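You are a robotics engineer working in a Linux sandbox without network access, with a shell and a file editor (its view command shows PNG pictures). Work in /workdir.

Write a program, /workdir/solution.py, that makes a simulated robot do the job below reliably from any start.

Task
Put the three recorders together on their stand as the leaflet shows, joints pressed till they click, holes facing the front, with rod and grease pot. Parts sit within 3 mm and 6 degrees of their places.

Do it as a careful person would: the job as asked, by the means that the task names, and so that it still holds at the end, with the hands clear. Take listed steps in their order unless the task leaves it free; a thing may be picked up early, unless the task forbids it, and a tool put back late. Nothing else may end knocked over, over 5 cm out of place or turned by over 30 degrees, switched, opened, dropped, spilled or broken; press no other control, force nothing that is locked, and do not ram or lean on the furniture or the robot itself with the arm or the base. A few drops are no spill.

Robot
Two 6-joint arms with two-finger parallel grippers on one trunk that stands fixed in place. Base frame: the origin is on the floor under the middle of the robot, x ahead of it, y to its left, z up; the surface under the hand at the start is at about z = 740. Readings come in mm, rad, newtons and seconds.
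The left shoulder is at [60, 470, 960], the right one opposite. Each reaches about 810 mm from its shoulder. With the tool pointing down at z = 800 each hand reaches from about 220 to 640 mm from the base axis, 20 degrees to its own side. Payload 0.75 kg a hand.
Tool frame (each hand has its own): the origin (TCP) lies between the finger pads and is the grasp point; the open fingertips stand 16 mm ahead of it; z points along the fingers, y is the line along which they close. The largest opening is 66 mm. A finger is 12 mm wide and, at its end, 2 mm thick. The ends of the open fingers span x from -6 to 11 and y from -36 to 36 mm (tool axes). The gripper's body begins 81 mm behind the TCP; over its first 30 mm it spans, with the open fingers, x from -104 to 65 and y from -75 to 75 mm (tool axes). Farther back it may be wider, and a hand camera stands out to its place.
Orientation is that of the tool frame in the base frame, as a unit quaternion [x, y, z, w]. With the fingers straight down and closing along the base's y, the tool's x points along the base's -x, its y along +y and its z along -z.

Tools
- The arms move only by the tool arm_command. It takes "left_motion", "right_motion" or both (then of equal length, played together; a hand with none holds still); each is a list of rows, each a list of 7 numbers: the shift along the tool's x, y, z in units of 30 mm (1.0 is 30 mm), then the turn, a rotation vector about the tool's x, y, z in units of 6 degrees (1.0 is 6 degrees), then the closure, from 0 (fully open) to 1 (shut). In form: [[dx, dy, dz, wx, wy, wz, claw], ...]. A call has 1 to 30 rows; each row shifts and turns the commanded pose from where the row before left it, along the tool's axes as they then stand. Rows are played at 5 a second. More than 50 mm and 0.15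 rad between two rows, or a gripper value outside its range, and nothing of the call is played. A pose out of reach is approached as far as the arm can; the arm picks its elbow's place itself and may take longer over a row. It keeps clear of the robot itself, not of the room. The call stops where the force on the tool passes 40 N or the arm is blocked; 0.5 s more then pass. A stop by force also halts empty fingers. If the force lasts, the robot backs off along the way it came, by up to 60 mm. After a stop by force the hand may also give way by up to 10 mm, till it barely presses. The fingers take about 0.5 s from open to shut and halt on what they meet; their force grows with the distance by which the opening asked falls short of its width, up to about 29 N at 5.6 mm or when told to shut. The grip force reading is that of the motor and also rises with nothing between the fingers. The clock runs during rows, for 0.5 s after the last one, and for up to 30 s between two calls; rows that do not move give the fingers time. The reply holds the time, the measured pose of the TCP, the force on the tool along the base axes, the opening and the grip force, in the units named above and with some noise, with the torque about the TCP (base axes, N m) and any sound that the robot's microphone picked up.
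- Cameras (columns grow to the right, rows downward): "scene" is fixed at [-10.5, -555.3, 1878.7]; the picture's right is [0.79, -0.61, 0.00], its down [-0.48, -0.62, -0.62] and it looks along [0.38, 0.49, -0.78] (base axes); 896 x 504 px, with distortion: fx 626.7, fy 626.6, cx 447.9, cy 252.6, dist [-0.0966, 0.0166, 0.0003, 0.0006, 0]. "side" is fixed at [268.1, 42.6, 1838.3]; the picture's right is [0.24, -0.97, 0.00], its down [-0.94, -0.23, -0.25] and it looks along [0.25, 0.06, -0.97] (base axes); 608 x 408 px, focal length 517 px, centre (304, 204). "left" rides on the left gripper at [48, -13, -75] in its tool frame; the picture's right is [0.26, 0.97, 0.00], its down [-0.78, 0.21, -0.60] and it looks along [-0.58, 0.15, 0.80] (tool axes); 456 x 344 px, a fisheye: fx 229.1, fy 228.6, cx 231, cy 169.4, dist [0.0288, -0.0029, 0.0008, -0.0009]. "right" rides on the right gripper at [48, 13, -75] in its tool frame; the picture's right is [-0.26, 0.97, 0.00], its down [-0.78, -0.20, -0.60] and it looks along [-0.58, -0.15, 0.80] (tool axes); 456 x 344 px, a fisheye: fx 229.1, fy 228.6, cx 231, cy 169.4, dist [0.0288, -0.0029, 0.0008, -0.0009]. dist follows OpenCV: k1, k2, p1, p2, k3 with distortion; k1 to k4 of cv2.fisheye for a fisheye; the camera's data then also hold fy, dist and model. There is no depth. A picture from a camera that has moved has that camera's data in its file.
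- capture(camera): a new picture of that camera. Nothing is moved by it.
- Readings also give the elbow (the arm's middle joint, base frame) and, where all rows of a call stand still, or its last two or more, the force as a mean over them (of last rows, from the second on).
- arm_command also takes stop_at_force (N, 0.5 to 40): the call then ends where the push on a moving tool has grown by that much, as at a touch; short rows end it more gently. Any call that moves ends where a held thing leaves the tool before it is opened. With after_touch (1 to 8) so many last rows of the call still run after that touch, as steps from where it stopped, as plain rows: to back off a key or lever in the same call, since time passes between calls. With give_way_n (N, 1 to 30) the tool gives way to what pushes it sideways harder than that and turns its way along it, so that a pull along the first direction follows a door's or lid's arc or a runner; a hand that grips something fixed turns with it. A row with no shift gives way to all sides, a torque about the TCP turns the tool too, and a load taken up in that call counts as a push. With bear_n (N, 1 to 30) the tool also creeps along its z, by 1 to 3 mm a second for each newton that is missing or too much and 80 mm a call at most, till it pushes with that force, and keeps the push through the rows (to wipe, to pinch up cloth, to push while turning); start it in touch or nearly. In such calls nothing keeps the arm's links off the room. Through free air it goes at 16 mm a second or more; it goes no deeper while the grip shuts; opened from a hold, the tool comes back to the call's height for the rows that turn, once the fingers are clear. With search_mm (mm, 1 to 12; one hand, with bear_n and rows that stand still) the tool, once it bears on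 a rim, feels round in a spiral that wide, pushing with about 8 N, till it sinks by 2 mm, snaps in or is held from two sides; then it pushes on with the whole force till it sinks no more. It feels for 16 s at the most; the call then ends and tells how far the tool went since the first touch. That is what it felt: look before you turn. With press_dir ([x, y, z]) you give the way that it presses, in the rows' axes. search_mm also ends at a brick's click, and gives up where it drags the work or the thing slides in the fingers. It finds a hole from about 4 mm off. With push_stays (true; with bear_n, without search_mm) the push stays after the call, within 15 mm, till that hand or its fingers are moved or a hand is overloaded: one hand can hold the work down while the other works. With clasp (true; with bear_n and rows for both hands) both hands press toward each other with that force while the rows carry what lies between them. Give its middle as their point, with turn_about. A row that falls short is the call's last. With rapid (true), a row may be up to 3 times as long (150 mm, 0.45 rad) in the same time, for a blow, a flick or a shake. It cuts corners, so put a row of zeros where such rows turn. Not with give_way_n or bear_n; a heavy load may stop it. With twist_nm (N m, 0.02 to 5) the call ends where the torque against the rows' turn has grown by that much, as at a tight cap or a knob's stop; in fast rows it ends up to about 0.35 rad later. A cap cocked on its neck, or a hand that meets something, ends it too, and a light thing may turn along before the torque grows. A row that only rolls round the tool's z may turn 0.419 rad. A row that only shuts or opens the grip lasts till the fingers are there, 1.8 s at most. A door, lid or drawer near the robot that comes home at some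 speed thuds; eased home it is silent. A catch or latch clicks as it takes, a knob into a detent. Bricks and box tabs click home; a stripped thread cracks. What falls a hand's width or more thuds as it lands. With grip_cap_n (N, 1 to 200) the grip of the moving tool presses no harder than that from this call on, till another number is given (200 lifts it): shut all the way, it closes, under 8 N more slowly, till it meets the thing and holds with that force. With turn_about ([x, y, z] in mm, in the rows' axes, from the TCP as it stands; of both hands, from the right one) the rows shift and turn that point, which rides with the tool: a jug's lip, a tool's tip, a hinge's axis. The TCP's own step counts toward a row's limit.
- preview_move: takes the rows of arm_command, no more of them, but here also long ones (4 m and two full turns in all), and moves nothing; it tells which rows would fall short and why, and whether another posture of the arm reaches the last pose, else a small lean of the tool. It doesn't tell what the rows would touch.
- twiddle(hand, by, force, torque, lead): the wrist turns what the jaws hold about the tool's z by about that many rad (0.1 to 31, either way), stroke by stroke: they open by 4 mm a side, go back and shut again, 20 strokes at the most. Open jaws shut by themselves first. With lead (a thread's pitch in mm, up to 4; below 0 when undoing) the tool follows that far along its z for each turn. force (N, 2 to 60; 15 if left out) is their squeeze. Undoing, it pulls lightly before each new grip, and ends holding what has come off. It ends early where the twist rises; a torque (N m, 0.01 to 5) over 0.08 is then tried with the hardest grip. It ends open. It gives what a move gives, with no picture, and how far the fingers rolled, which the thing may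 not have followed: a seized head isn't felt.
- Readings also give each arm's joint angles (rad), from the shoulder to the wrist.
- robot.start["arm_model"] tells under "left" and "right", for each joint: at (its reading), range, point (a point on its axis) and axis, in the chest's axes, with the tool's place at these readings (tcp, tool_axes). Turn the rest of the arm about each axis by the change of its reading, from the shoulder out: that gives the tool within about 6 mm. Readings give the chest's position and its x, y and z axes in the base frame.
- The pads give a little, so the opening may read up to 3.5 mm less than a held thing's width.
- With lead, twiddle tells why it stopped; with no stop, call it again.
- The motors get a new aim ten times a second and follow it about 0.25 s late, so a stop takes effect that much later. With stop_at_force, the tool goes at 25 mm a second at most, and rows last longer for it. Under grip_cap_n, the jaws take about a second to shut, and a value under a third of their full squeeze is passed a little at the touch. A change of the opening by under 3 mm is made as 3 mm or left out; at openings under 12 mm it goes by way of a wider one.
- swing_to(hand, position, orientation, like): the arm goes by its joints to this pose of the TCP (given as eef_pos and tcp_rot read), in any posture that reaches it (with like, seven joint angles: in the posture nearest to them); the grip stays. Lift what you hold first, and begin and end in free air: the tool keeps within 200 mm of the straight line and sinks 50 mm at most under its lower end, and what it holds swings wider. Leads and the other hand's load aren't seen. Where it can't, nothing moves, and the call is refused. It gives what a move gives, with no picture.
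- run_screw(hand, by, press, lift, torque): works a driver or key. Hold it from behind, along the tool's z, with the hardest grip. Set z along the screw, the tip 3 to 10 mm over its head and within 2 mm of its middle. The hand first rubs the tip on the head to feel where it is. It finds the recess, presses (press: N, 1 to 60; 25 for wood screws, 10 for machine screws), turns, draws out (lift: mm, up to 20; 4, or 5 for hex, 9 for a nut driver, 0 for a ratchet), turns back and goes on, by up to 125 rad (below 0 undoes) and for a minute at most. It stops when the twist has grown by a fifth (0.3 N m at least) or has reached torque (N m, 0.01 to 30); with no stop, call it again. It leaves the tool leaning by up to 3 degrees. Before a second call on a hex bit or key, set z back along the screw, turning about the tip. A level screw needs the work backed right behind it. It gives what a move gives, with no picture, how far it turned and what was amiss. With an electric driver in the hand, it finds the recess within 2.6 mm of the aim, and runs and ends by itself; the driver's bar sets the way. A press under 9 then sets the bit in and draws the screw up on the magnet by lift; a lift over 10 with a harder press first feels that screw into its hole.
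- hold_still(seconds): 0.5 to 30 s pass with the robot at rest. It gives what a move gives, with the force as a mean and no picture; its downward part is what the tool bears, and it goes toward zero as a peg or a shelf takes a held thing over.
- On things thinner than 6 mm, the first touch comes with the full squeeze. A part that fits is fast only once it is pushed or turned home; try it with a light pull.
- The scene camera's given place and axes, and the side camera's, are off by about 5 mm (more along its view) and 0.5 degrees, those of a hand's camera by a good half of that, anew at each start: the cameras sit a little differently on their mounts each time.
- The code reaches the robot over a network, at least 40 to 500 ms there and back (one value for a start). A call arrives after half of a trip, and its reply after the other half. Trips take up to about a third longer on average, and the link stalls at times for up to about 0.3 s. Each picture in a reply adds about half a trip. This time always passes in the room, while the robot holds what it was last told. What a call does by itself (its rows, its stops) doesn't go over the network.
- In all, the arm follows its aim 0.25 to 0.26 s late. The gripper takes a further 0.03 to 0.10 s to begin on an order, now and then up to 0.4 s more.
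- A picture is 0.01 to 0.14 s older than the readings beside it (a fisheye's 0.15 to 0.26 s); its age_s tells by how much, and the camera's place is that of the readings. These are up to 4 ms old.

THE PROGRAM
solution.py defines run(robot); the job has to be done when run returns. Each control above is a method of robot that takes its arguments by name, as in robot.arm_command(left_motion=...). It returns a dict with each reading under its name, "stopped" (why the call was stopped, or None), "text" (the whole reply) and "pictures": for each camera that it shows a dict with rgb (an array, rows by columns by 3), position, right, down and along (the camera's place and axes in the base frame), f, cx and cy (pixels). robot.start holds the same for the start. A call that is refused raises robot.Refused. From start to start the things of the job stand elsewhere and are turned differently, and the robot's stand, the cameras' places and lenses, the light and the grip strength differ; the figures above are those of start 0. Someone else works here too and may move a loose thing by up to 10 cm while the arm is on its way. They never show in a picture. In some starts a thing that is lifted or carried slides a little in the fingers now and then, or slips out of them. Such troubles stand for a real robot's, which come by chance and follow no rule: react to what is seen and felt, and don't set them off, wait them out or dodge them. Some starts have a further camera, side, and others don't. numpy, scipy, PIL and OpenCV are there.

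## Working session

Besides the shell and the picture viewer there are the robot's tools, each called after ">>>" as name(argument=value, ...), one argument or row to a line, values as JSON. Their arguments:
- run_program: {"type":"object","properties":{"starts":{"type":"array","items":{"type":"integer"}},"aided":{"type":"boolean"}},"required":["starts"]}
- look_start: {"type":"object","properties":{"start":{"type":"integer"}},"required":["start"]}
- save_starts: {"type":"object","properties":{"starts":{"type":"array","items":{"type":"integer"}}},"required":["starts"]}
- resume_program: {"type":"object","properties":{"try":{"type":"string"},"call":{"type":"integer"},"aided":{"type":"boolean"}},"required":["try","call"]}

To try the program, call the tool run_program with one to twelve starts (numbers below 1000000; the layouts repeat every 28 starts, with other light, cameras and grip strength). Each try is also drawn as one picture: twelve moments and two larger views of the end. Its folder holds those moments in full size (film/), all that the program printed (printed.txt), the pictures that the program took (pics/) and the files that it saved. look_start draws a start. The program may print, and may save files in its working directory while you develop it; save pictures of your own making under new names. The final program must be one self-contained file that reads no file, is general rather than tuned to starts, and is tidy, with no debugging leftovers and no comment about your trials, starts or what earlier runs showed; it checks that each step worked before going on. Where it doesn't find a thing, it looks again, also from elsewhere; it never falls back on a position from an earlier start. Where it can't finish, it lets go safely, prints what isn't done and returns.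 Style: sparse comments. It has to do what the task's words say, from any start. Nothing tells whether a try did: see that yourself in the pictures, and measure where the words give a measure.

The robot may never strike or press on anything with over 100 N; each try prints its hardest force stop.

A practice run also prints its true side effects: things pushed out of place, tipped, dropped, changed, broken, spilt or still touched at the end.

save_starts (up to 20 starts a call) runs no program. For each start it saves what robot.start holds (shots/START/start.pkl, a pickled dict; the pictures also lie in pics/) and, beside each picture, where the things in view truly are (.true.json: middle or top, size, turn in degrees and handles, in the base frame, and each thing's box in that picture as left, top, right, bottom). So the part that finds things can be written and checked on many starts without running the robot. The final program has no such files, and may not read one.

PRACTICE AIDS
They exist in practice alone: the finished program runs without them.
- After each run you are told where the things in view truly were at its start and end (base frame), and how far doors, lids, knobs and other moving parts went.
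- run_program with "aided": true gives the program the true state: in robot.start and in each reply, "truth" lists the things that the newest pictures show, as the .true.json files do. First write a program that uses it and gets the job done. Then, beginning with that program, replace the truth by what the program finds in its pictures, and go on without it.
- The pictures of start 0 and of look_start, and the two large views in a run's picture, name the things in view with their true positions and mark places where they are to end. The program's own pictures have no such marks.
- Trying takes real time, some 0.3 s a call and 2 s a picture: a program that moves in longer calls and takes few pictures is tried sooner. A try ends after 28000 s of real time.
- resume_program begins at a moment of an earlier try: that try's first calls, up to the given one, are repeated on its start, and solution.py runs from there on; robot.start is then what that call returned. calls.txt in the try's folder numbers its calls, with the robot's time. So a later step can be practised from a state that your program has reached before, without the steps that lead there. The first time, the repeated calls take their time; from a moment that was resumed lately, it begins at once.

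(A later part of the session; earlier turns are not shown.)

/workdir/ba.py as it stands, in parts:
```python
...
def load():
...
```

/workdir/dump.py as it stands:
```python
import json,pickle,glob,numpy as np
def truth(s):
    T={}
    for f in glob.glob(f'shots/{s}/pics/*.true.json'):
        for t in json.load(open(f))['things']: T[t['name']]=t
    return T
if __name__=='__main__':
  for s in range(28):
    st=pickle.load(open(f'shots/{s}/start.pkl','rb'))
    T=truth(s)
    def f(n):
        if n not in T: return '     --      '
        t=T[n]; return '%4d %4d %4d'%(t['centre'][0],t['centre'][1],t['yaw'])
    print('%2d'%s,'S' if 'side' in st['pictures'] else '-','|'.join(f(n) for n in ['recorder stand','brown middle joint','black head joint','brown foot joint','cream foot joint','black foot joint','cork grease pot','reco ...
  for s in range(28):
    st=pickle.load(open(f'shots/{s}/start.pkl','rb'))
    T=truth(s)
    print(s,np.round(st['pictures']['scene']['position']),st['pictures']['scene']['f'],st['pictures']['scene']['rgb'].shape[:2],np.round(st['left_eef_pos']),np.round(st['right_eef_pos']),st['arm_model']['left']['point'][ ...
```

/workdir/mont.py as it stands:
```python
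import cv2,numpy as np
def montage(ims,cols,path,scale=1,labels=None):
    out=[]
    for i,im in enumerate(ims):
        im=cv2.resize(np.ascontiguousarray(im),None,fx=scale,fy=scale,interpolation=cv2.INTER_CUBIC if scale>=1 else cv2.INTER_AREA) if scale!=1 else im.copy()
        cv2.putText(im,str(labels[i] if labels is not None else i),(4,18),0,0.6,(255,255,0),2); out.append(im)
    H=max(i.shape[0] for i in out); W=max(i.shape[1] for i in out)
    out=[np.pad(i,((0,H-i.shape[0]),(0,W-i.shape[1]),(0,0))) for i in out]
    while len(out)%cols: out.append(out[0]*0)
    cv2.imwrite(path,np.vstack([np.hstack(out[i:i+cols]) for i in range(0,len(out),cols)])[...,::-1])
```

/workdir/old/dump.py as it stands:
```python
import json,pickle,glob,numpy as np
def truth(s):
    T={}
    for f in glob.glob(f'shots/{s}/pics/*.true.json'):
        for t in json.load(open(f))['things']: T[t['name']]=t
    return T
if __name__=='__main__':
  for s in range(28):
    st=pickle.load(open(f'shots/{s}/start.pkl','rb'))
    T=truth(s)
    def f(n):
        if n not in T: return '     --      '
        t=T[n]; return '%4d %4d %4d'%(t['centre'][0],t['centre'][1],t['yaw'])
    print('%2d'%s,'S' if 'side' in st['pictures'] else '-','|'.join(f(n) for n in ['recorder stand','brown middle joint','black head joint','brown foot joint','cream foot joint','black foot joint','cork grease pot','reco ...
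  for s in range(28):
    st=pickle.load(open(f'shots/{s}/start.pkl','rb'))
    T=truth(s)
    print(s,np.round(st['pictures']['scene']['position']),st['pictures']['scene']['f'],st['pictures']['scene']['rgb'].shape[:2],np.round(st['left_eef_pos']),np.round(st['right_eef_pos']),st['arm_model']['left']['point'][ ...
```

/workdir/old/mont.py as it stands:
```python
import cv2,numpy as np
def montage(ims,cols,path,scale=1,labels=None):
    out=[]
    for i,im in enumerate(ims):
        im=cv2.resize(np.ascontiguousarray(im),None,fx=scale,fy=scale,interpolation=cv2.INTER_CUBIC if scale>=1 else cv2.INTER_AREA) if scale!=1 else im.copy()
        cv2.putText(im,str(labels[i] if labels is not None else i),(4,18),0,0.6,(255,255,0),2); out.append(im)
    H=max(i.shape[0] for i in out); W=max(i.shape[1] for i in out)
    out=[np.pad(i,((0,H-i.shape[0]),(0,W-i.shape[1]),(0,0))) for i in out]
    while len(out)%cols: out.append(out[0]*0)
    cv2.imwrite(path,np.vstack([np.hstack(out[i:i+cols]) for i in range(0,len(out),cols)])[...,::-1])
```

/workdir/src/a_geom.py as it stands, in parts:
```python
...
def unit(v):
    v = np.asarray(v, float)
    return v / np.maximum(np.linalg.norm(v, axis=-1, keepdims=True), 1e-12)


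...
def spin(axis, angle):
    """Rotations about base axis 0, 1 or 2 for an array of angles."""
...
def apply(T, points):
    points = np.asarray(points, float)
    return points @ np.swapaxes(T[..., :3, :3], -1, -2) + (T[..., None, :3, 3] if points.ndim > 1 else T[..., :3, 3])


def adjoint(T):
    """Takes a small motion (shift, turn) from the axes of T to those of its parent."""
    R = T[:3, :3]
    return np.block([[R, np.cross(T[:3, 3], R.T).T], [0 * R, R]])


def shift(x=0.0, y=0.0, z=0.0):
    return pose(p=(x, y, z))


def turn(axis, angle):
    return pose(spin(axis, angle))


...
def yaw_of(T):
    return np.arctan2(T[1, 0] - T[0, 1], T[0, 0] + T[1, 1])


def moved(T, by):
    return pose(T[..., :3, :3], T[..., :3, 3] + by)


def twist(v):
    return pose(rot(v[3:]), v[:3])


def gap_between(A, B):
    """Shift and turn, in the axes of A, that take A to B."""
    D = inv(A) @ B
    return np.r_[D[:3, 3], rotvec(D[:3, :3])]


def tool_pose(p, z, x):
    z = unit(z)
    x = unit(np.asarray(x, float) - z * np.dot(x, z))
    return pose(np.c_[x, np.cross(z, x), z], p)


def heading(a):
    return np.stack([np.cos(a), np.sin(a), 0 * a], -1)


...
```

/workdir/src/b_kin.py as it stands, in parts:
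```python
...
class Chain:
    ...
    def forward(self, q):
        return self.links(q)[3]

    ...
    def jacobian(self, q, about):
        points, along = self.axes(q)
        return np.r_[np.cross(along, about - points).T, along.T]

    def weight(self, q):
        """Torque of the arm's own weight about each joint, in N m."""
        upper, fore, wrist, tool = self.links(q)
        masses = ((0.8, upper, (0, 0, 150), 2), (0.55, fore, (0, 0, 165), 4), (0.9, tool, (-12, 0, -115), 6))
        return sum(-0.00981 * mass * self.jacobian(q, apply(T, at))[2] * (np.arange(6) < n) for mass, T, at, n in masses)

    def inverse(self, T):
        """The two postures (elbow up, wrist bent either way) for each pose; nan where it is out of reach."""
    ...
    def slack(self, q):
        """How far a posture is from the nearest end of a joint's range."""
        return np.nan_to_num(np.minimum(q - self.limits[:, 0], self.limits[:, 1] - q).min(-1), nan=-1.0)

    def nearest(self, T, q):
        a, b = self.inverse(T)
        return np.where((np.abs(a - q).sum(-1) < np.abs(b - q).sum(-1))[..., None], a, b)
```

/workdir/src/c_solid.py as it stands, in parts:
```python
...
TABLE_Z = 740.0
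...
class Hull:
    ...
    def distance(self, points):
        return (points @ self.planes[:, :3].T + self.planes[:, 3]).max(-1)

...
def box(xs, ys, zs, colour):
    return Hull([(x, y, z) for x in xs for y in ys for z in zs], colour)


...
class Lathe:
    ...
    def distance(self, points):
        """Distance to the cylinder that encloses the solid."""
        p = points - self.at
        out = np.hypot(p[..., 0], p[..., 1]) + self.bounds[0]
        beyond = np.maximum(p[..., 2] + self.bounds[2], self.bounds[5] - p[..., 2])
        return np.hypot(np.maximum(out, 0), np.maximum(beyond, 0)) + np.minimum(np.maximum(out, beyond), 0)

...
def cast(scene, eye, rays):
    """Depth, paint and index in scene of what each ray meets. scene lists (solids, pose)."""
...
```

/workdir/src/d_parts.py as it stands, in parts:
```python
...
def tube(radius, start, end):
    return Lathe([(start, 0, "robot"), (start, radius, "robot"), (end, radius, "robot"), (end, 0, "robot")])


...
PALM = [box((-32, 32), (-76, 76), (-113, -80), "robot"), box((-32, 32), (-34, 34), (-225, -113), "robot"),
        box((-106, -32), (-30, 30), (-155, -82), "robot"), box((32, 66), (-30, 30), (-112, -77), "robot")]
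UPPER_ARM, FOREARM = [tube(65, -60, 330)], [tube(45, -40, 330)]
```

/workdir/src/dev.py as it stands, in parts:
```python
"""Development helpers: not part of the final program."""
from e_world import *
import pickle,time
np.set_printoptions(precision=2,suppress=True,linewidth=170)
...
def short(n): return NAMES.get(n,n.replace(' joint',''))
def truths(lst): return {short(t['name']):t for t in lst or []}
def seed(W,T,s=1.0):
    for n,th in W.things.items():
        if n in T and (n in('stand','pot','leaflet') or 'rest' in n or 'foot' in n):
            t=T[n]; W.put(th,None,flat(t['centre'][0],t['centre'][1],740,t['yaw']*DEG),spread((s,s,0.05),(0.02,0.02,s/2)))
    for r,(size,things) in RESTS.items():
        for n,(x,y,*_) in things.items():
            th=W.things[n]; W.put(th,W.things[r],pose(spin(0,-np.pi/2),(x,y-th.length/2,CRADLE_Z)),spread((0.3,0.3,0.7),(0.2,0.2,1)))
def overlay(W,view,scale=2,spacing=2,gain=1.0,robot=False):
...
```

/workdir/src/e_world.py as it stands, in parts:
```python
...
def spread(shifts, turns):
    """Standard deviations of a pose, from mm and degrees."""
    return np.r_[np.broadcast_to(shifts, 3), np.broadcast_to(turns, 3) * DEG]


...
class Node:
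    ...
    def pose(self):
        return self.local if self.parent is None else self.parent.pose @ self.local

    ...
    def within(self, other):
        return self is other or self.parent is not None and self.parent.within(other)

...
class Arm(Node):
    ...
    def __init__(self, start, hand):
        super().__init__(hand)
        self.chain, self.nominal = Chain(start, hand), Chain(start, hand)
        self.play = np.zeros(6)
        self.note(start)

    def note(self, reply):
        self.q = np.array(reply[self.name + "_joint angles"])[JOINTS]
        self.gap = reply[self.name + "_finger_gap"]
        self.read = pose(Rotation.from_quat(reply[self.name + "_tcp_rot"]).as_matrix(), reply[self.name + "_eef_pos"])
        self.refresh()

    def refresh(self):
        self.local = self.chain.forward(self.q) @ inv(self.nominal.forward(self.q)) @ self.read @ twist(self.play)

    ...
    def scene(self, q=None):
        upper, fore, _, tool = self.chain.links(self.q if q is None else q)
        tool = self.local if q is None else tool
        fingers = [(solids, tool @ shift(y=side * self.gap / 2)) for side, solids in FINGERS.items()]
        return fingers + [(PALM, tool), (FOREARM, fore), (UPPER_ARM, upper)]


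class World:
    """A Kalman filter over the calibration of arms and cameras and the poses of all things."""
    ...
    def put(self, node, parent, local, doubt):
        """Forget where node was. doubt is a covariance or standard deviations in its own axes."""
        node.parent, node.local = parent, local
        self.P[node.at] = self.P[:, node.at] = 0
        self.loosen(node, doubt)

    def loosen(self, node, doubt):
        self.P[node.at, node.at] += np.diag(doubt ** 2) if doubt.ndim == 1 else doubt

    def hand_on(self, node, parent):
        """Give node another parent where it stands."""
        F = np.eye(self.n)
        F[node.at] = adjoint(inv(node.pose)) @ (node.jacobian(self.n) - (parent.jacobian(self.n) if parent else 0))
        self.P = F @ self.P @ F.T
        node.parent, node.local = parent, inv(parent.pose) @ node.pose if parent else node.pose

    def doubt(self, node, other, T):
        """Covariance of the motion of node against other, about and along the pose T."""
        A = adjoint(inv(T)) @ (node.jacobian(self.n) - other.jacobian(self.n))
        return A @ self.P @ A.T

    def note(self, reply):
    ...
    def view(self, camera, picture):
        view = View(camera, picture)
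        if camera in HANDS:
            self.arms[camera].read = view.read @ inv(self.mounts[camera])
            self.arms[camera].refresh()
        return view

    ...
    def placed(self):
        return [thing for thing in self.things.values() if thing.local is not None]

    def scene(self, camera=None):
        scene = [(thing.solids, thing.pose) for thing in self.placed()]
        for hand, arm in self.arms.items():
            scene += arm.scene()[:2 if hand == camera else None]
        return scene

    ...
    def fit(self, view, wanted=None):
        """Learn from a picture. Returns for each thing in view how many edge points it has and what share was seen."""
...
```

View /workdir/v/a.png

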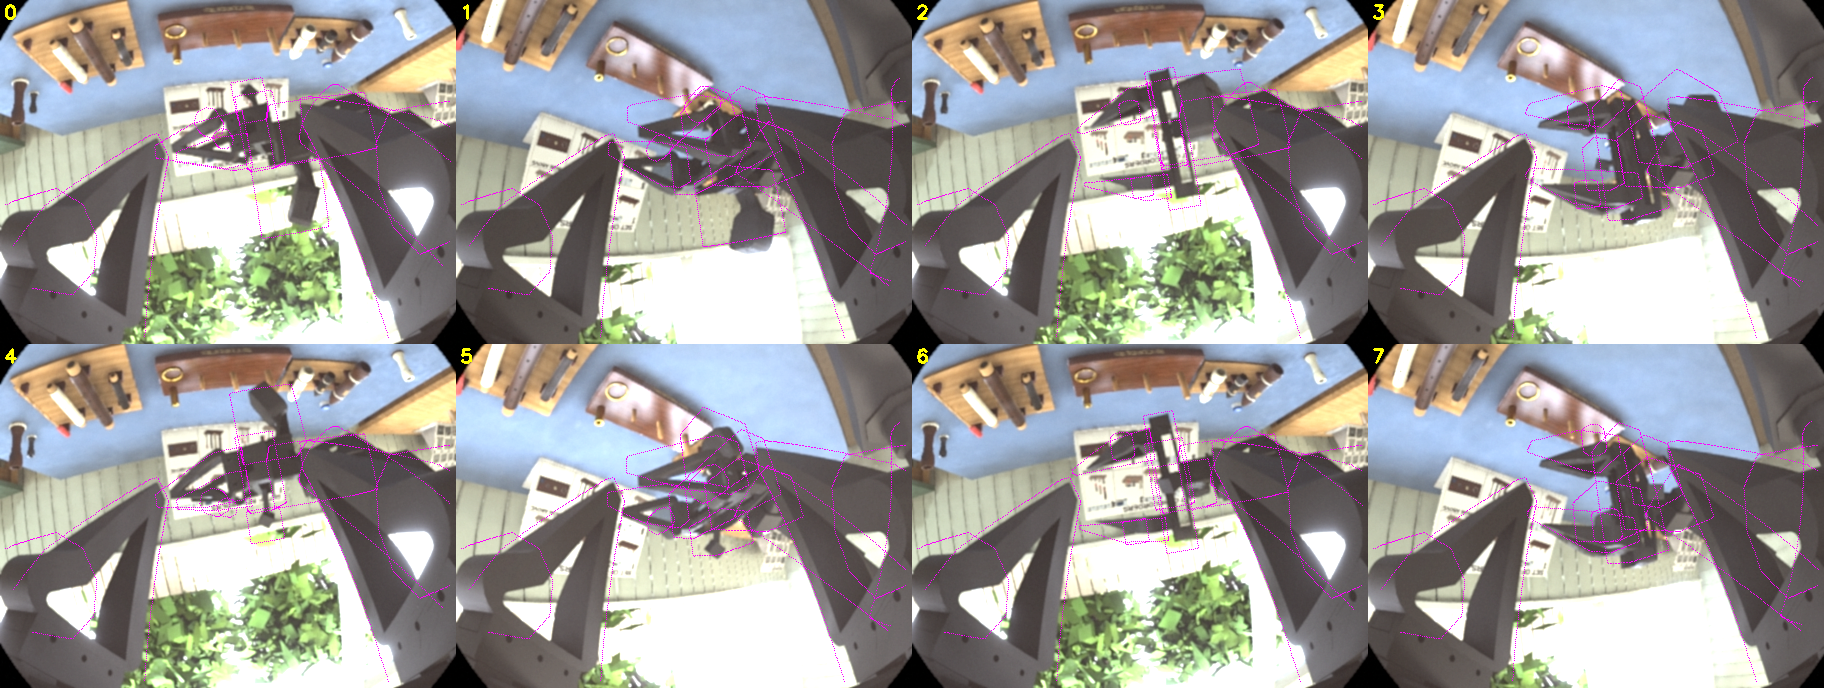

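```bash
cd /workdir; python3 - <<'E'
s=open('src/e_world.py').read()
s=s.replace('''        self.play = np.zeros(6)
        self.note(start)
''','''        self.play, self.trim = np.zeros(6), np.eye(4)
        self.load, self.closure = None, 0.0
        self.lean = np.zeros(6)
        self.note(start)
''')
s=s.replace('''        self.read = pose(Rotation.from_quat(reply[self.name + "_tcp_rot"]).as_matrix(), reply[self.name + "_eef_pos"])
        self.refresh()
''','''        self.read = pose(Rotation.from_quat(reply[self.name + "_tcp_rot"]).as_matrix(), reply[self.name + "_eef_pos"])
        self.refresh()
''')
s=s.replace("@ self.read @ twist(self.play)","@ self.read @ self.trim @ twist(self.play)")
s=s.replace('''            self.arms[camera].read = view.read @ inv(self.mounts[camera])
            self.arms[camera].refresh()
''','''            arm = self.arms[camera]
            # A picture's pose is finer than the arm's own reading.
            arm.trim = inv(arm.read) @ view.read @ inv(self.mounts[camera])
            arm.refresh()
''')
open('src/e_world.py','w').write(s)
s=open('src/d_parts.py').read()
s=s.replace('''        box((-106, -32), (-30, 30), (-155, -82), "robot"), box((32, 66), (-30, 30), (-112, -77), "robot")]
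UPPER_ARM, FOREARM = [tube(65, -60, 330)], [tube(45, -40, 330)]
''','''        box((-116, -32), (-28, 28), (-155, -92), "robot"), box((32, 66), (-28, 28), (-108, -76), "robot")]
UPPER_ARM, FOREARM = [tube(65, -60, 330)], [tube(45, -40, 330)]
PLATFORM = [box((-400, 235), (-700, 700), (500, 840), "robot")]
TURRET = [tube(110, -150, 20)]

# Balls (x, y, z, radius) that fill a finger, from its tip back, and the rest of the hand.
FINGER_BALLS = np.array([(x, 1 + 16 * t, 15 - 73 * t, 1.2 + 9 * t) for t in (0, 0.1, 0.22, 0.38, 0.58, 0.82)
                         for x in (-18 * t, 9 + 8 * t)] + [(19.5, 16, -50, 14), (-12, 19, -70, 14), (10, 19, -70, 14)])
PALM_BALLS = np.array([(x, y, -97, 18) for x in (-12, 12) for y in range(-60, 61, 24)]
                      + [(50, -13, -84, 17), (50, 13, -84, 17), (-90, 0, -122, 29), (-55, 0, -125, 24),
                         (0, 0, -135, 36), (0, 0, -168, 36), (0, 0, -200, 42)], float)
FOREARM_BALLS = np.array([(0, 0, z, 38) for z in range(50, 300, 45)] + [(0, 0, 0, 55)], float)
''')
open('src/d_parts.py','w').write(s)
E
cat > src/g_room.py <<'E'
from e_world import *

# ---------------------------------------------------------------- clearance and paths

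FAR = 40.0
REACHES = np.array([600, 600, 500, 200, 220, 120.0])


def finger_balls(gap):
    return np.concatenate([(FINGER_BALLS + (0, gap / 2, 0, 0)) * (1, side, 1, 1) for side in (1, -1)])


def hand_balls(gap):
    return np.r_[finger_balls(gap), PALM_BALLS]


def load_balls(thing, held):
    """Balls that fill a turned thing which sits at held in the tool."""
    r = thing.radius
    z = np.linspace(0.6 * r, thing.length - 0.6 * r, int(thing.length / 12) + 1)
    return np.c_[apply(held, np.outer(z, EZ)), np.full(len(z), r)]


def clearance(T, balls, scene, floor=True):
    """Least distance (up to FAR) from the balls, placed at each pose of T, to the scene and the table."""
    points, radii = apply(T, balls[:, :3]), balls[:, 3]
    least = np.minimum(points[..., 2] - radii - TABLE_Z if floor else FAR, np.full(points.shape[:-1], FAR))
    for solids, S in scene:
        local = apply(inv(S), points)
        corners = np.concatenate([s.corners for s in solids])
        outside = np.maximum(corners.min(0) - local, local - corners.max(0)).max(-1)
        near = np.nonzero(outside - radii < least)
        if len(near[0]):
            least[near] = np.minimum(least[near], np.min([s.distance(local[near]) for s in solids], 0) - radii[near[-1]])
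    return least.min(-1)


class Room:
    """What one arm has to keep clear of."""

    def __init__(self, world, arm, gap=None, skip=(), alone=False, held=None):
        self.chain = arm.chain
        other, = [a for a in world.arms.values() if a is not arm]
        self.scene = [(t.solids, t.pose) for t in world.placed()
                      if t not in skip and not t.within(arm) and not (alone and t.within(other))]
        self.scene += [(PLATFORM, np.eye(4))] + [(TURRET, a.chain.base) for a in (arm, other)]
        if not alone:
            self.scene += other.scene()
        self.balls = hand_balls(arm.gap if gap is None else gap)
        if held is None and arm.load is not None and arm.load not in skip:
            held = (arm.load, arm.load.local)
        if held:
            self.balls = np.r_[self.balls, load_balls(*held)]

    def clear(self, q):
        """Clearance for each posture; -1 where the arm can't take it."""
        found = np.full(q.shape[:-1], -1.0)
        ok = (self.chain.slack(q) > 0.04) & (q[..., 2] > 0.25) & (q[..., 2] < 2.85)
        if ok.any():
            upper, fore, wrist, tool = self.chain.links(q[ok])
            own = clearance(inv(wrist) @ tool, PALM_BALLS[:-3], [([tube(24, -300, -45)], np.eye(4))], floor=False)
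            least = np.minimum(clearance(tool, self.balls, self.scene), clearance(fore, FOREARM_BALLS, self.scene[:-7 if len(self.scene) else None] if False else self.scene))
            found[ok] = np.where(own > 0, least, -1)
        return found

    def passable(self, a, b, ends, margin):
        """Whether the straight way between two postures is clear. Near the ends (posture, clearance) less will do."""
        q = np.linspace(a, b, int(np.abs(b - a) @ REACHES / 22) + 2)
        if np.abs(q[:, 4]).min() < 0.15 and abs(b[3] - a[3]) > abs(b[4] - a[4]) + 0.1:
            return False
        need = np.min([np.minimum(margin, has - 2 + 0.12 * (np.abs(q - end) @ REACHES)) for end, has in ends], 0)
        return all((self.clear(q[k]) >= need[k]).all() for k in (slice(2, None, 5), slice(None)))

    def route(self, start, goal, rng, margin=22.0):
        """Postures that lead from start to goal (RRT-Connect, then short cuts), or None."""
        ends = [(q, self.clear(q[None])[0]) for q in (start, goal)]
        if self.passable(start, goal, ends, margin):
            return [start, goal]
        trees = [[(start, None)], [(goal, None)]]
        low, high = self.chain.limits.T
        for k in range(500):
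            grown, other = trees[k % 2], trees[1 - k % 2]
            centre = start + (goal - start) * rng.random() - (0, 0.25, 0.15, 0, 0, 0)
            q = np.clip(centre + rng.normal(size=6) * (0.3, 0.3, 0.3, 0.6, 0.6, 0.6) * (0.6 + k / 250), low + 0.1, high - 0.1)
            if self.clear(q[None])[0] < margin:
                continue
            links = []
            for tree in (grown, other):
                near = sorted(tree, key=lambda node: np.abs(node[0] - q) @ REACHES)[:2]
                links.append(next((node for node in near if self.passable(node[0], q, ends, margin)), None))
                if links[-1] is not None:
                    tree.append((q, links[-1]))
            if all(link is not None for link in links):
                halves = [[], []]
                for half, node in zip(halves, (trees[0][-1], trees[1][-1][1])):
                    while node is not None:
                        half.append(node[0])
                        node = node[1]
                return self.shorten(halves[0][::-1] + halves[1], ends, margin)
        return None

    def shorten(self, path, ends, margin):
        k = 1
        while k < len(path) - 1:
            if self.passable(path[k - 1], path[k + 1], ends, margin):
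                del path[k]
                continue
            for share in (0.5, 0.3):
                q = path[k] + share * ((path[k - 1] + path[k + 1]) / 2 - path[k])
                if all(self.passable(q, path[k + side], ends, margin) for side in (-1, 1)):
                    path[k] = q
            k += 1
        return path
E
sed -i 's/self.scene\[:-7 if len(self.scene) else None\] if False else self.scene/self.scene/' src/g_room.py
cat > src/h_motion.py <<'E'
from g_room import *

# ---------------------------------------------------------------- moving the arms

OPENING = 66.0
SAG = np.array([0, 0.12, 0.12, 0.5, 0.5, 0.5]) * DEG
FRICTION = np.array([0.1, 0.62, 0.27, 0.12, 0.12, 0.1]) * DEG


class Trouble(Exception):
    """A step did not work."""


def straight(A, B, step=4.0):
    """Poses along the straight way from A to B."""
    D = gap_between(A, B)
    n = int(max(np.linalg.norm(D[:3]), 150 * np.linalg.norm(D[3:])) / step) + 1
    return np.array([A @ twist(D * k / n) for k in range(n + 1)])


class Driver:
    """Sends rows that allow for the arms' sag and friction, and keeps the world up to date."""

    def __init__(self, robot):
        self.robot = robot
        self.world = World(robot.start)
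        self.rng = np.random.default_rng(0)
        self.reply = robot.start

    def call(self, name, **arguments):
        try:
            self.reply = getattr(self.robot, name)(**arguments)
        except self.robot.Refused as refusal:
            raise Trouble(f"{name} was refused: {refusal}")
        self.world.note(self.reply)
        return self.reply

    def capture(self, camera):
        return self.world.view(camera, self.robot.capture(camera=camera)["pictures"][camera])

    def play(self, arm, postures, **options):
        """One call through these postures. Returns why it was stopped, if it was."""
        def unloaded(q):
            return q - SAG * arm.nominal.weight(q)

        before, lean = arm.q, arm.lean
        aims = [unloaded(before) + lean]
        for a, b in zip([before, *postures], postures):
            lean = np.clip(lean + FRICTION * (b - a) / (0.06 * DEG), -FRICTION, FRICTION)
            aims.append(unloaded(b) + lean)
        poses = arm.nominal.forward(np.array(aims))
        rows = [[*(gap_between(A, B) / spread(30, 6)), arm.closure] for A, B in zip(poses, poses[1:])]
        stopped = self.call("arm_command", **{arm.name + "_motion": rows}, **options)["stopped"]
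        left_over = np.clip(aims[-1] - unloaded(arm.q), -FRICTION, FRICTION)
        arm.lean = np.where((arm.q - before) * lean > 0.2 * DEG * FRICTION, lean, left_over)
        return stopped

    def follow(self, arm, path, pace=1.0, **options):
        """Run along a chain of postures, easing in and out. pace 1 is about 170 mm a second."""
        path = np.concatenate([np.linspace(a, b, int(np.abs(b - a).max() / 0.03) + 2)[1:] for a, b in zip(path, path[1:])])
        path = np.r_[[arm.q], path]
        poses = arm.nominal.forward(path)
        steps = np.array([gap_between(A, B) for A, B in zip(poses, poses[1:])])
        effort = np.max([np.linalg.norm(steps[:, :3], axis=1) / 34, np.linalg.norm(steps[:, 3:], axis=1) / 0.115,
                         np.abs(np.diff(path, axis=0)).max(1) / 0.2], 0)
        way = np.r_[0, np.cumsum(effort + 1e-9)] / pace
        n = int(way[-1] + 2.5)
        speed = np.minimum(np.minimum(np.arange(n) + 1, n - np.arange(n)), 2.5)
        times = np.cumsum(speed) / speed.sum() * way[-1]
        postures = np.array([np.interp(times, way, joint) for joint in path.T]).T
        for chunk in np.array_split(postures, (n - 1) // 30 + 1):
            stopped = self.play(arm, chunk, **options)
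            if stopped:
                return stopped
            if np.abs(arm.q - chunk[-1]).max() > 0.35:
                return "off the planned way"
        return None

    def postures(self, arm, poses):
        """Postures along poses, on from the present one; small errors of the model cancel."""
        poses = poses @ inv(arm.pose) @ arm.chain.forward(arm.q)
        path = [arm.q]
        for T in poses:
            path.append(arm.chain.nearest(T, path[-1]))
        if arm.chain.slack(np.array(path)).min() < 0 or np.abs(np.diff(path, axis=0)).max() > 0.8:
            raise Trouble(f"the {arm.name} hand can't follow a straight line there")
        return path

    def glide(self, arm, T, pace=0.5, **options):
        return self.follow(arm, self.postures(arm, straight(arm.pose, T)), pace, **options)

    def settle(self, arm, T, point=(0, 0, 0), within=0.7, tries=4):
        """Correct until point (in the tool) is where the tool pose T puts it."""
        for k in range(tries + 1):
            off = np.linalg.norm(apply(arm.pose, point) - apply(T, point)) + 40 * np.linalg.norm(gap_between(arm.pose, T)[3:]) * 0.5
            if off < within or k == tries:
                return off
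            if self.play(arm, self.postures(arm, straight(arm.pose, T, 12)[1:])[1:]):
                raise Trouble(f"the {arm.name} hand met something")

    def travel(self, arm, goal):
        """Go to a posture by a clear way."""
        for _ in range(3):
            path = Room(self.world, arm).route(arm.q, goal, self.rng)
            if path is None:
                break
            stopped = self.follow(arm, path)
            if not stopped:
                return
            print("travel", arm.name, stopped)
        raise Trouble(f"no clear way for the {arm.name} arm")

    def grip(self, arm, gap, **options):
        arm.closure = float(np.clip(1 - gap / OPENING, 0, 1))
        self.call("arm_command", **{arm.name + "_motion": [[0] * 6 + [arm.closure]] * 3}, **options)
E
cat >> src/dev.py <<'E'
class Spy:
    """wraps the robot, logs all calls"""
    def __init__(self,robot):
        self.r=robot; self.start=robot.start; self.Refused=robot.Refused; self.log=[]; self.n=0; self.truth=truths(robot.start.get('truth'))
    def __getattr__(self,name):
        def f(**kw):
            r=getattr(self.r,name)(**kw); self.n+=1
            self.truth.update(truths(r.get('truth')))
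            self.log.append((name,kw,r)); return r
        return f
    def save(self): pickle.dump(dict(start=self.start,log=self.log),open('log.pkl','wb'))
E
sed -i 's/^from e_world import \*/from h_motion import */' src/dev.py
cat > t.py <<'E'
import sys; sys.path.insert(0,'/workdir/src')
from dev import *
from dump import truth
import json,glob
st=pickle.load(open('shots/22/start.pkl','rb')); W=World(st); T={short(k):v for k,v in truth(22).items()}; seed(W,T)
for h,a in W.arms.items():
    R=Room(W,a); print(h,R.clear(a.q[None]))
    rng=np.random.default_rng(1); q=a.q+rng.normal(size=(2000,6))*0.5
    t=time.time(); c=R.clear(q); print(time.time()-t,(c>20).mean(),(c==-1).mean())
    for g in q[c>10][:8]:
        t=time.time(); p=R.route(a.q,g,rng); print(p and len(p),'%.2f'%(time.time()-t),end='; ')
for s in (4,19,20): print(truth(s)['recorder leaflet'])
E
export OMP_NUM_THREADS=1 OPENBLAS_NUM_THREADS=1; python3 t.py
```

```text
Traceback (most recent call last):
  File "/workdir/t.py", line 7, in <module>
    R=Room(W,a); print(h,R.clear(a.q[None]))
  File "/workdir/src/g_room.py", line 44, in __init__
    self.scene = [(t.solids, t.pose) for t in world.placed()
                             ^^^^^^
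  File "/workdir/src/e_world.py", line 32, in pose
    return self.local if self.parent is None else self.parent.pose @ self.local
                                                  ~~~~~~~~~~~~~~~~~^~~~~~~~~~~~
ValueError: matmul: Input operand 0 does not have enough dimensions (has 0, gufunc core with signature (n?,k),(k,m?)->(n?,m?) requires 1)
```

```bash
cd /workdir; python3 - <<'E'
s=open('src/dev.py').read()
s=s.replace('''def seed(W,T,s=1.0):
''','''def seed(W,T,s=1.0):
    T=dict(T)
    for r,(size,things) in RESTS.items():
        for n,(x,y,*_) in things.items():
            if r not in T and n in T: T[r]=dict(yaw=T[n]['yaw'],centre=np.array(T[n]['centre'])-spin(2,T[n]['yaw']*DEG)@(x,y,0))
    T.setdefault('leaflet',dict(centre=(795,190,0),yaw=-90))
''')
open('src/dev.py','w').write(s)
E
export OMP_NUM_THREADS=1 OPENBLAS_NUM_THREADS=1; python3 t.py
```

```text
left [40.]
0.14184236526489258 0.6755 0.154
2 0.01; 2 0.01; 2 0.01; 2 0.01; 2 0.01; 2 0.01; 2 0.01; 3 0.09; right [40.]
0.1336050033569336 0.6435 0.1575
2 0.01; 2 0.01; 2 0.01; 2 0.01; 2 0.01; 2 0.01; 2 0.01; 2 0.01; {'name': 'recorder leaflet', 'centre': [811.0, 247.0, 873.0], 'size': [420.0, 193.0, 265.0], 'yaw': -91.0, 'tilt': 0, 'foot_top_z': [740.0, 1005.0], 'box': [21, 168, 242, 356]}
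{'name': 'recorder leaflet', 'centre': [782.0, 131.0, 873.0], 'size': [420.0, 193.0, 265.0], 'yaw': -87.0, 'tilt': 0, 'foot_top_z': [740.0, 1005.0], 'box': [46, 191, 259, 351]}
{'name': 'recorder leaflet', 'centre': [803.0, 212.0, 873.0], 'size': [420.0, 193.0, 265.0], 'yaw': -94.0, 'tilt': 0, 'foot_top_z': [740.0, 1005.0], 'box': [67, 201, 306, 360]}
```

```bash
cd /workdir; cat > src/i_plan.py <<'E'
from h_motion import *

# ---------------------------------------------------------------- choosing grasps and viewpoints

BACK_OFF = 45.0
PAD_X = 3.0


def short_of(value, enough, span):
    return np.maximum(enough - value, 0) / span


def girth(thing, height):
    """Width of a turned thing under a pad at this height."""
    solid = thing.solids[0]
    first, last = np.argmin(solid.z + 1e-2 * (solid.r == 0) - 1e-3 * solid.r), np.argmax(solid.z) + 1
    return 2 * np.interp(height + np.linspace(-5, 5, 5), solid.z[first:last], solid.r[first:last]).max()


class Grasps:
    """Tool poses in a thing's own axes, each with a cost and the opening to approach it with."""

    def __init__(self, thing):
        kind, L = thing.name.split()[-1], thing.length
        across = (-45, -30, -15, 0, 15, 30, 45)
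        if kind == "foot":
            holds = [(0.43 * L, t, 0, 0.0) for t in (-30, -15, 0, 15, 30, 45, 60)]
            holds += [(0.86 * L, t, 0, 1.0 - t / 150) for t in (0, 15, 30, 45, 60, 75, 90)]
        elif kind == "pot":
            holds = [(14, t, 9, 1.0 - t / 90) for t in (30, 45, 60, 75, 90)]
        else:
            spots = {"middle": np.arange(0.2, 0.81, 0.1), "head": (0.12, 0.36, 0.48, 0.6, 0.79), "rod": (0.5, 0.68, 0.82, 0.93)}[kind]
            best = {"middle": 0.5, "head": 0.45, "rod": 0.82}[kind]
            holds = [(s * L, t, 0, abs(s - best) * L / 40 + (t / 40) ** 2) for s in spots for t in across]
        found = []
        for height, tilt, back, cost in holds:
            for around in np.arange(24) * 15 * DEG:
                out = heading(around) * np.cos(tilt * DEG) + EZ * np.sin(tilt * DEG)
                for side in (1, -1):
                    G = tool_pose(EZ * height, -out, side * np.cross(heading(around + np.pi / 2), out))
                    found.append((G @ shift(-PAD_X, 0, -back), cost, height, tilt))
        self.poses, self.cost, self.height, self.tilt = (np.array(column) for column in zip(*found))
        self.opening = max(girth(thing, h) for h in set(self.height)) + 13

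    def any_way_round(self, cost):
        return np.broadcast_to(cost.reshape(-1, 24, 2).min(1, keepdims=True), (len(cost) // 48, 24, 2)).ravel()


def rate(chain, stations):
    """Cost and postures for a hand that goes through stations [(poses, room, least clearance)] in straight lines."""
    q = np.array([chain.inverse(T) for T, _, _ in stations])
    bend = np.abs(q[..., 4]).min(0)
    ok = (chain.slack(q).min(0) > 0.1) & (bend > 0.22) & (q[..., 2].min(0) > 0.55) & (np.abs(q - q[0]).max((0, -1)) < 0.9)
    cost = np.where(ok, 3 * short_of(chain.slack(q).min(0), 0.35, 0.25) + 2 * short_of(bend, 0.55, 0.3)
                    + 3 * short_of(q[..., 2].min(0), 1.0, 0.45) + 0.15 * np.abs(q[0, ..., 3]) + 0.05 * np.abs(q[0, ..., 5]), np.inf)
    tight = np.zeros(cost.shape)
    for postures, (_, room, least) in zip(q, stations):
        ok = np.isfinite(tight + cost)
        spare = room.clear(postures[ok]) - least
        tight[ok] = np.maximum(tight[ok], np.where(spare < 0, np.inf, 4 * short_of(spare, 8, 8) ** 2))
    cost = cost + tight
    pick = cost.argmin(0)
    return cost.min(0), q[:, pick, np.arange(len(pick))]


def berths(world, arm, thing, place, G, opening, rise):
    """Rate grasps G of a thing at place. The stations are: on it, backed off, and raised with it."""
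    T = place @ G
    room, wide = (Room(world, arm, gap, skip=[thing], alone=True) for gap in (opening, OPENING))
    cost, q = rate(arm.chain, [(T, room, 1.5), (T @ shift(z=-BACK_OFF), wide, 5), (moved(T, EZ * rise), room, 6)])
    own = clearance(G, PALM_BALLS, [(thing.solids, np.eye(4))], floor=False)
    return np.where(own > 6, cost, np.inf), q


def apart(first, second, opening):
    """Clearance between two hands that hold one thing by these grasps, while either comes or goes."""
    balls = hand_balls(opening)
    hand = [(solids, shift(y=side * (opening / 2 + d))) for side, solids in FINGERS.items() for d in (0, -8)] + [(PALM, np.eye(4))]
    least = clearance(inv(first) @ second, balls, hand, floor=False)
    for a, b in ((first, second), (second, first)):
        for back in (15, BACK_OFF):
            ok = least > 0
            least[ok] = np.minimum(least[ok], clearance((inv(a) @ b)[ok] @ shift(z=-back), balls, hand, floor=False))
    return least


def meeting(world, thing, grasps, rng):
    """Where two hands (grasps by name) can both hold thing: its cost, and each arm's postures on it and backed off."""
    left, right = grasps["left"], grasps["right"]
    across = unit(right[:3, 2] - left[:3, 2])
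    frame = tool_pose((left[:3, 3] + right[:3, 3]) / 2, right[:3, 2] + left[:3, 2] + 1e-3 * left[:3, 0], across)
    frame = frame @ inv(tool_pose((0, 0, 0), EX, EY))
    n = 700
    where = rng.uniform((300, -90, 900), (520, 130, 1180), (n, 3))
    pitch = np.where(rng.random(n) < 0.7, rng.normal(0.7, 0.6, n), rng.uniform(-np.pi, np.pi, n))
    place = pose(spin(2, rng.normal(0, 0.3, n)) @ spin(0, rng.normal(0, 0.3, n)) @ spin(1, pitch), where) @ inv(frame)
    cost, postures = (where[:, 2] - 900) / 120, {}
    for hand, arm in world.arms.items():
        T = place @ grasps[hand]
        room = Room(world, arm, OPENING, skip=[thing], alone=True, held=(thing, inv(grasps[hand])))
        extra, postures[hand] = rate(arm.chain, [(T, room, 25), (T @ shift(z=-BACK_OFF - 10), room, 22)])
        cost = cost + extra
    for k in np.argsort(cost)[:10]:
        if np.isfinite(cost[k]):
            _, fore, _, _ = world.arms["left"].chain.links(postures["left"][0, k])
            if clearance(fore[None], FOREARM_BALLS, world.arms["right"].scene(postures["right"][0, k]))[0] > 20:
                return cost[k], {hand: q[:, k] for hand, q in postures.items()}
    return np.inf, None


def viewpoints(world, arm, point, distances, elevations, least, rng, n=900, azimuths=(-np.pi, np.pi)):
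    """Postures from which the arm's camera sees point just beyond the fingertips, with cost and the camera's poses."""
    rise = rng.uniform(*elevations, n) * DEG
    distance = rng.uniform(*distances, n)
    facing = spin(2, rng.uniform(*azimuths, n)) @ spin(1, -np.pi / 2 - rise) @ spin(2, rng.uniform(-np.pi, np.pi, n))
    C = pose(facing, point - facing[:, :, 2] * distance[:, None]) @ turn(0, -14 * DEG)
    room = Room(world, arm, OPENING if arm.load is None else None)
    cost, q = rate(arm.chain, [(C @ inv(world.cameras[arm.name].local), room, least)])
    ok = np.isfinite(cost)
    return cost[ok], q[0, ok], C[ok]


def in_sight(world, arm, eye, points, slack):
    """The share of points that nothing hides from eye, short of slack before them."""
    scene = [(t.solids, t.pose) for t in world.placed() if not t.within(arm)]
    scene += [part for other in world.arms.values() if other is not arm for part in other.scene()]
    depth = cast(scene, eye, unit(points - eye))[0]
    return np.mean(depth > np.linalg.norm(points - eye, axis=1) - slack)
E
cat > src/j_job.py <<'E'
from i_plan import *

# ---------------------------------------------------------------- the job

class Job(Driver):

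    def __init__(self, robot):
        super().__init__(robot)
        self.things, self.arms = self.world.things, self.world.arms
        self.stand = self.things["stand"]
        self.grasps = {}

    def other(self, arm):
        return next(a for a in self.arms.values() if a is not arm)

    def look(self, camera, wanted=None):
        return self.world.fit(self.capture(camera), wanted)

    def park(self, arm):
        side = np.sign(arm.chain.base[1, 3])
        goal = arm.nominal.inverse(tool_pose((190, side * 250, 1090), -EZ, -heading(-side * 0.9)))[0]
        if np.abs(arm.q - goal).max() > 0.15:
            self.travel(arm, goal)

    def go(self, arm, goal):
        """Travel, after getting the other arm out of the way if need be."""
        other = self.other(arm)
        if other.load is None and Room(self.world, arm).route(arm.q, goal, self.rng) is None or \
                other.load is None and Room(self.world, arm).clear(goal[None])[0] < min(30, Room(self.world, arm, alone=True).clear(goal[None])[0]):
            self.park(other)
        self.travel(arm, goal)

    def calibrate(self, arm, boards):
        """Look at the boards from the postures that tell most about the arm's errors."""
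        world, camera = self.world, self.world.cameras[arm.name]
        for k, thing in enumerate(boards):
            cost, q, C = viewpoints(world, arm, thing.middle, (260, 320) if k < 2 else (180, 260), (55 if k < 2 else 35, 88),
                                    FAR - 1, self.rng, 400)
            gain = []
            for posture, eye in zip(q, C):
                J = np.zeros((6, world.n))
                J[:, arm.at.start:arm.at.start + 12] = np.c_[arm.chain.jacobian(posture, np.zeros(3)), adjoint(arm.chain.base)]
                J[:, camera.at] = adjoint(eye)
                A = adjoint(pose(p=-thing.middle)) @ (J - thing.jacobian(world.n)) / spread(0.5, 0.15)[:, None]
                gain.append(np.linalg.slogdet(np.eye(6) + A @ world.P @ A.T)[1])
            if gain:
                self.go(arm, q[np.argmax(gain - cost - 0.4 * np.abs(q - arm.q).max(1))])
                self.look(arm.name)

    def seat(self, thing):
        """What thing goes on, its place there, and how deep it enters."""
        colour, kind = (["", *thing.name.split()])[-2:]
        stand = self.stand.pose
        if kind == "foot":
            return self.stand, stand @ shift(PEGS[colour][0], 0, STAND_TOP), PEGS[colour][2] - STAND_TOP
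        if kind == "pot":
            return self.stand, stand @ shift(*RING, STAND_TOP), 6.0
        if kind == "rod":
            return self.stand, stand @ shift(*SOCKET, STAND_TOP), 38.0
        below = self.things[colour + (" foot" if kind == "middle" else " middle")]
        depth = (LOW_TENON if kind == "middle" else TOP_TENON) * SCALES[colour][0]
        return below, pose(stand[:3, :3], apply(below.pose, EZ * (below.length - depth))), depth

    def placings(self, arm, thing):
        grasps = self.grasps[thing]
        _, place, depth = self.seat(thing)
        cost = berths(self.world, arm, thing, place, grasps.poses, grasps.opening, depth + 20)[0] + grasps.cost
        return grasps.any_way_round(cost) if thing.name in ("pot", "rod") else cost

    def best(self, cost, n):
        order = np.argsort(cost + self.rng.uniform(0, 1.0, len(cost)))[:n]
        return order[np.isfinite(cost[order])]

    def exchange(self, thing, giver, holds, hold_cost, cost):
        """The best hand-over from one of holds to a grasp of the other hand: (cost, hold, grasp, postures)."""
        grasps = self.grasps[thing]
        i, j = (a.ravel() for a in np.meshgrid(self.best(hold_cost, 30), self.best(cost, 2400 // min(len(holds), 30))))
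        if len(i):
            spare = apart(holds[i], grasps.poses[j], grasps.opening)
            total = np.where(spare > 1.5, hold_cost[i] + cost[j] + 4 * short_of(spare, 10, 8) ** 2, np.inf)
            for k in self.best(total, 6):
                extra, q = meeting(self.world, thing, {giver.name: holds[i[k]], self.other(giver).name: grasps.poses[j[k]]}, self.rng)
                if q:
                    return total[k] + extra, i[k], j[k], q
        return np.inf, None, None, None

    def choose_pick(self, thing):
        grasps = self.grasps.setdefault(thing, Grasps(thing))
        ways = []
        placing = {arm: self.placings(arm, thing) for arm in self.arms.values()}
        for arm in self.arms.values():
            cost, q = berths(self.world, arm, thing, thing.pose, grasps.poses, grasps.opening, 45)
            direct = cost + placing[arm]
            cost = cost + grasps.cost
            ways.append((direct.min(), arm, direct.argmin(), q))
            ways.append((cost.min() + 30, arm, cost.argmin(), q))
            if direct.min() > 5:
                total, k, _, _ = self.exchange(thing, arm, grasps.poses, cost, placing[self.other(arm)])
                ways.append((total + 4, arm, k, q))
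        print("  ways", [(w[1].name, round(w[0], 1)) for w in ways])
        cost, arm, k, q = min(ways, key=lambda way: way[0])
        if not np.isfinite(cost):
            raise Trouble(f"no hand can reach the {thing.name}")
        return arm, k, q[1, k]

    def hold(self, arm, thing):
        """Note that thing now sits between the arm's fingers."""
        L = inv(arm.pose) @ thing.pose
        axis = L[:3, 2]
        pinch = L[:3, 3] - axis * (L[:3, 3] @ axis)
        R = rot(np.cross(axis, unit(axis * (1, 0, 1))))
        L = pose(R, pinch * (1, 0, 1) - R @ pinch) @ L
        self.world.put(thing, arm, L, np.zeros(6))
        arm.load = thing
        self.unsettle(thing, 1.0)

    def unsettle(self, thing, by):
        A = adjoint(inv(thing.local))
        self.world.loosen(thing, A @ np.diag((by * spread((1.0, 0.2, 1.0), (0.4, 1.2, 0.4))) ** 2) @ A.T)

    def take(self, arm, thing, k, before):
        grasps = self.grasps[thing]
        G = grasps.poses[k]
        self.go(arm, before)
        self.look(arm.name)
        self.grip(arm, grasps.opening)
        self.settle(arm, thing.pose @ G @ shift(z=-BACK_OFF + 8), within=1.5, tries=2)
        self.look(arm.name)
        if self.glide(arm, thing.pose @ G, 0.4):
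            raise Trouble(f"the hand met something at the {thing.name}")
        off = self.settle(arm, thing.pose @ G)
        self.grip(arm, 0)
        print("  took", thing.name, arm.name, "h %.0f tilt %.0f off %.1f gap %.1f of %.1f" % (grasps.height[k], grasps.tilt[k], off, arm.gap, girth(thing, grasps.height[k])))
        self.hold(arm, thing)

    def let_go(self, arm, thing):
        self.grip(arm, self.grasps[thing].opening)
        arm.load = None
        self.glide(arm, arm.pose @ shift(z=-BACK_OFF), 0.5)
        self.grip(arm, OPENING)

    def pick(self, thing):
        arm, k, before = self.choose_pick(thing)
        self.take(arm, thing, k, before)
        self.glide(arm, moved(arm.pose, EZ * 45), 0.4)
        self.look(arm.name)
        return arm

    def hand_over(self, giver, thing, cost):
        taker = self.other(giver)
        _, _, k, q = self.exchange(thing, giver, inv(thing.local)[None], np.zeros(1), cost)
        if q is None:
            return None
        self.park(taker) if Room(self.world, giver).clear(q[giver.name][:1])[0] < 25 else None
        self.go(giver, q[giver.name][0])
        self.unsettle(thing, 1.0)
        self.look(giver.name)
        self.take(taker, thing, k, q[taker.name][1])
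        self.let_go(giver, thing)
        self.look(taker.name)
        return taker

    def approach(self, arm, thing):
        """The best way to set thing on its seat from the present grasp: cost, turn about the seat and posture above it."""
        _, place, depth = self.seat(thing)
        turns = turn(2, np.arange(36 if thing.name in ("pot", "rod") else 1) * 10 * DEG)
        cost, q = berths(self.world, arm, thing, place @ turns, inv(thing.local)[None], self.grasps[thing].opening, depth + 14)
        k = cost.argmin()
        return cost[k], turns[k], q[2, k]

    def observe(self, thing, base, point):
        """Have the free hand look at point, where thing is about to meet base."""
        arm = self.other(thing.parent)
        prior = self.world.doubt(thing, base, pose(p=point))[:2, :2]
        cost, q, C = viewpoints(self.world, arm, point, (125, 330), (5, 45), 22, self.rng, 1500)
        if not len(q):
            return False
        sight = point - C[:, :3, 3]
        distance = np.linalg.norm(sight, axis=1)
        across = unit(np.cross(sight, EZ))[:, :2] / (0.15 + distance / 500)[:, None]
        left = np.trace(np.linalg.inv(np.linalg.inv(prior) + across[:, :, None] * across[:, None]), axis1=1, axis2=2)
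        score = 6 * np.sqrt(left / np.trace(prior)) + 0.3 * cost + distance / 150 + 0.3 * np.abs(q - arm.q).max(1)
        points = point + np.array([(x, y, z) for x, y in ((6, 0), (-6, 0), (0, 6), (0, -6)) for z in (-30, -12, 10, 25, 50)])
        order = np.argsort(score)[:40]
        score = [score[k] - 5 * in_sight(self.world, arm, C[k, :3, 3], points, thing.radius + 12) for k in order]
        self.travel(arm, q[order[np.argmin(score)]])
        return self.look(arm.name)

    def line_up(self, arm, thing):
        cost, around, above = self.approach(arm, thing)
        self.go(arm, above)
        self.unsettle(thing, 1.5)
        self.look(arm.name)
        for k in range(3):
            base, place, depth = self.seat(thing)
            mouth = apply(place, EZ * (depth + 3))
            sd = np.sqrt(np.linalg.eigvalsh(self.world.doubt(thing, base, pose(p=mouth))[:2, :2]))
            print("  doubt", sd, "off", apply(inv(place), thing.pose[:3, 3]))
            if k and sd[1] < 0.6:
                break
            self.observe(thing, base, mouth)
        base, place, depth = self.seat(thing)
        off = self.settle(arm, place @ around @ shift(z=depth + 4) @ inv(thing.local), thing.local[:3, 3])
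        return place @ around
E
cat >> src/dev.py <<'E'
import j_job
from j_job import *
from mont import montage
class DevJob(Job):
    """Job with truth comparison, picture overlays and checkpoints"""
    def __init__(self,robot):
        super().__init__(Spy(robot)); self.ims=[]; self.base=0
    def look(self,camera,wanted=None):
        v=self.capture(camera); rep=self.world.fit(v,wanted); n=self.base+self.robot.n
        cv2.imwrite('ov_%04d_%s.png'%(n,camera),overlay(self.world,v,2 if camera in HANDS else 1,3)[...,::-1])
        T=truths(self.robot.log[-1][2].get('truth'))
        held=[a.load for a in self.arms.values() if a.load]
        print('   #%d %s'%(n,camera),' '.join('%s:%d/%.1f'%(t.name,k,f) for t,(k,f) in rep.items() if f<0.4 or t in held),*[self.err(t,T) for t in held])
        return rep
    def err(self,t,T=None):
        T=T if T is not None else self.robot.truth
        if t.name not in T: return '-'
        tilt=np.arccos(np.clip(t.pose[2,2],-1,1))/DEG
        return '[%s est-true %s tilt %.1f/%s yaw %.1f/%s]'%(t.name,np.round(t.middle-T[t.name]['centre'],1),tilt,T[t.name].get('tilt'),yaw_of(t.pose)/DEG,T[t.name]['yaw'])
    def checkpoint(self,tag):
        r=self.robot; n=self.base+r.n; self.robot=None; b=self.base; self.base=n
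        pickle.dump(self,open('cp_%s.pkl'%tag,'wb')); self.robot=r; self.base=b; print('== checkpoint',tag,'call',n,'clock',self.reply['clock'])
def resume(robot,path):
    J=pickle.load(open(path,'rb')); J.robot=Spy(robot); J.world.note(robot.start); return J
E
sed -i 's#^import pickle,time#import pickle,time,sys; sys.path.insert(0,"/workdir")#' src/dev.py
cat > solution.py <<'E'
import sys; sys.path.insert(0,'/workdir/src')
from dev import *
def run(robot):
    J=DevJob(robot); W=J.world; th=J.things
    try:
        seed(W,J.robot.truth,5)
        for a in J.arms.values(): J.park(a)
        J.capture('scene'); J.capture('side'); seed(W,J.robot.truth,5)
        J.look('scene'); J.look('side')
        for h,r in (('left','short rest'),('right','long rest')):
            J.calibrate(J.arms[h],[th[r],th['stand']]*3); J.park(J.arms[h])
        for t in th.values(): print(J.err(t))
        J.checkpoint('cal')
        t=th['cream foot']; arm=J.pick(t); J.checkpoint('picked')
        print(J.approach(arm,t)[0])
        place=J.line_up(arm,t); J.checkpoint('lined'); print(J.err(t))
        J.look('right')
        for z in range(44,-8,-4):
            T=place@shift(z=z)@inv(t.local)
            J.play(arm,J.postures(arm,T[None])[1:]); print(z,apply(inv(place),t.pose[:3,3]),J.reply[arm.name+'_force'],J.reply['stopped'])
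        J.look('right'); J.look('left')
        J.let_go(arm,t); W.hand_on(t,J.stand); W.loosen(t,spread(1.5,1)); J.look('right'); J.look('left'); print(J.err(t),inv(J.stand.pose)@t.pose)
        J.checkpoint('placed')
    finally: J.robot.save()
E
```

```text
(no output)
```

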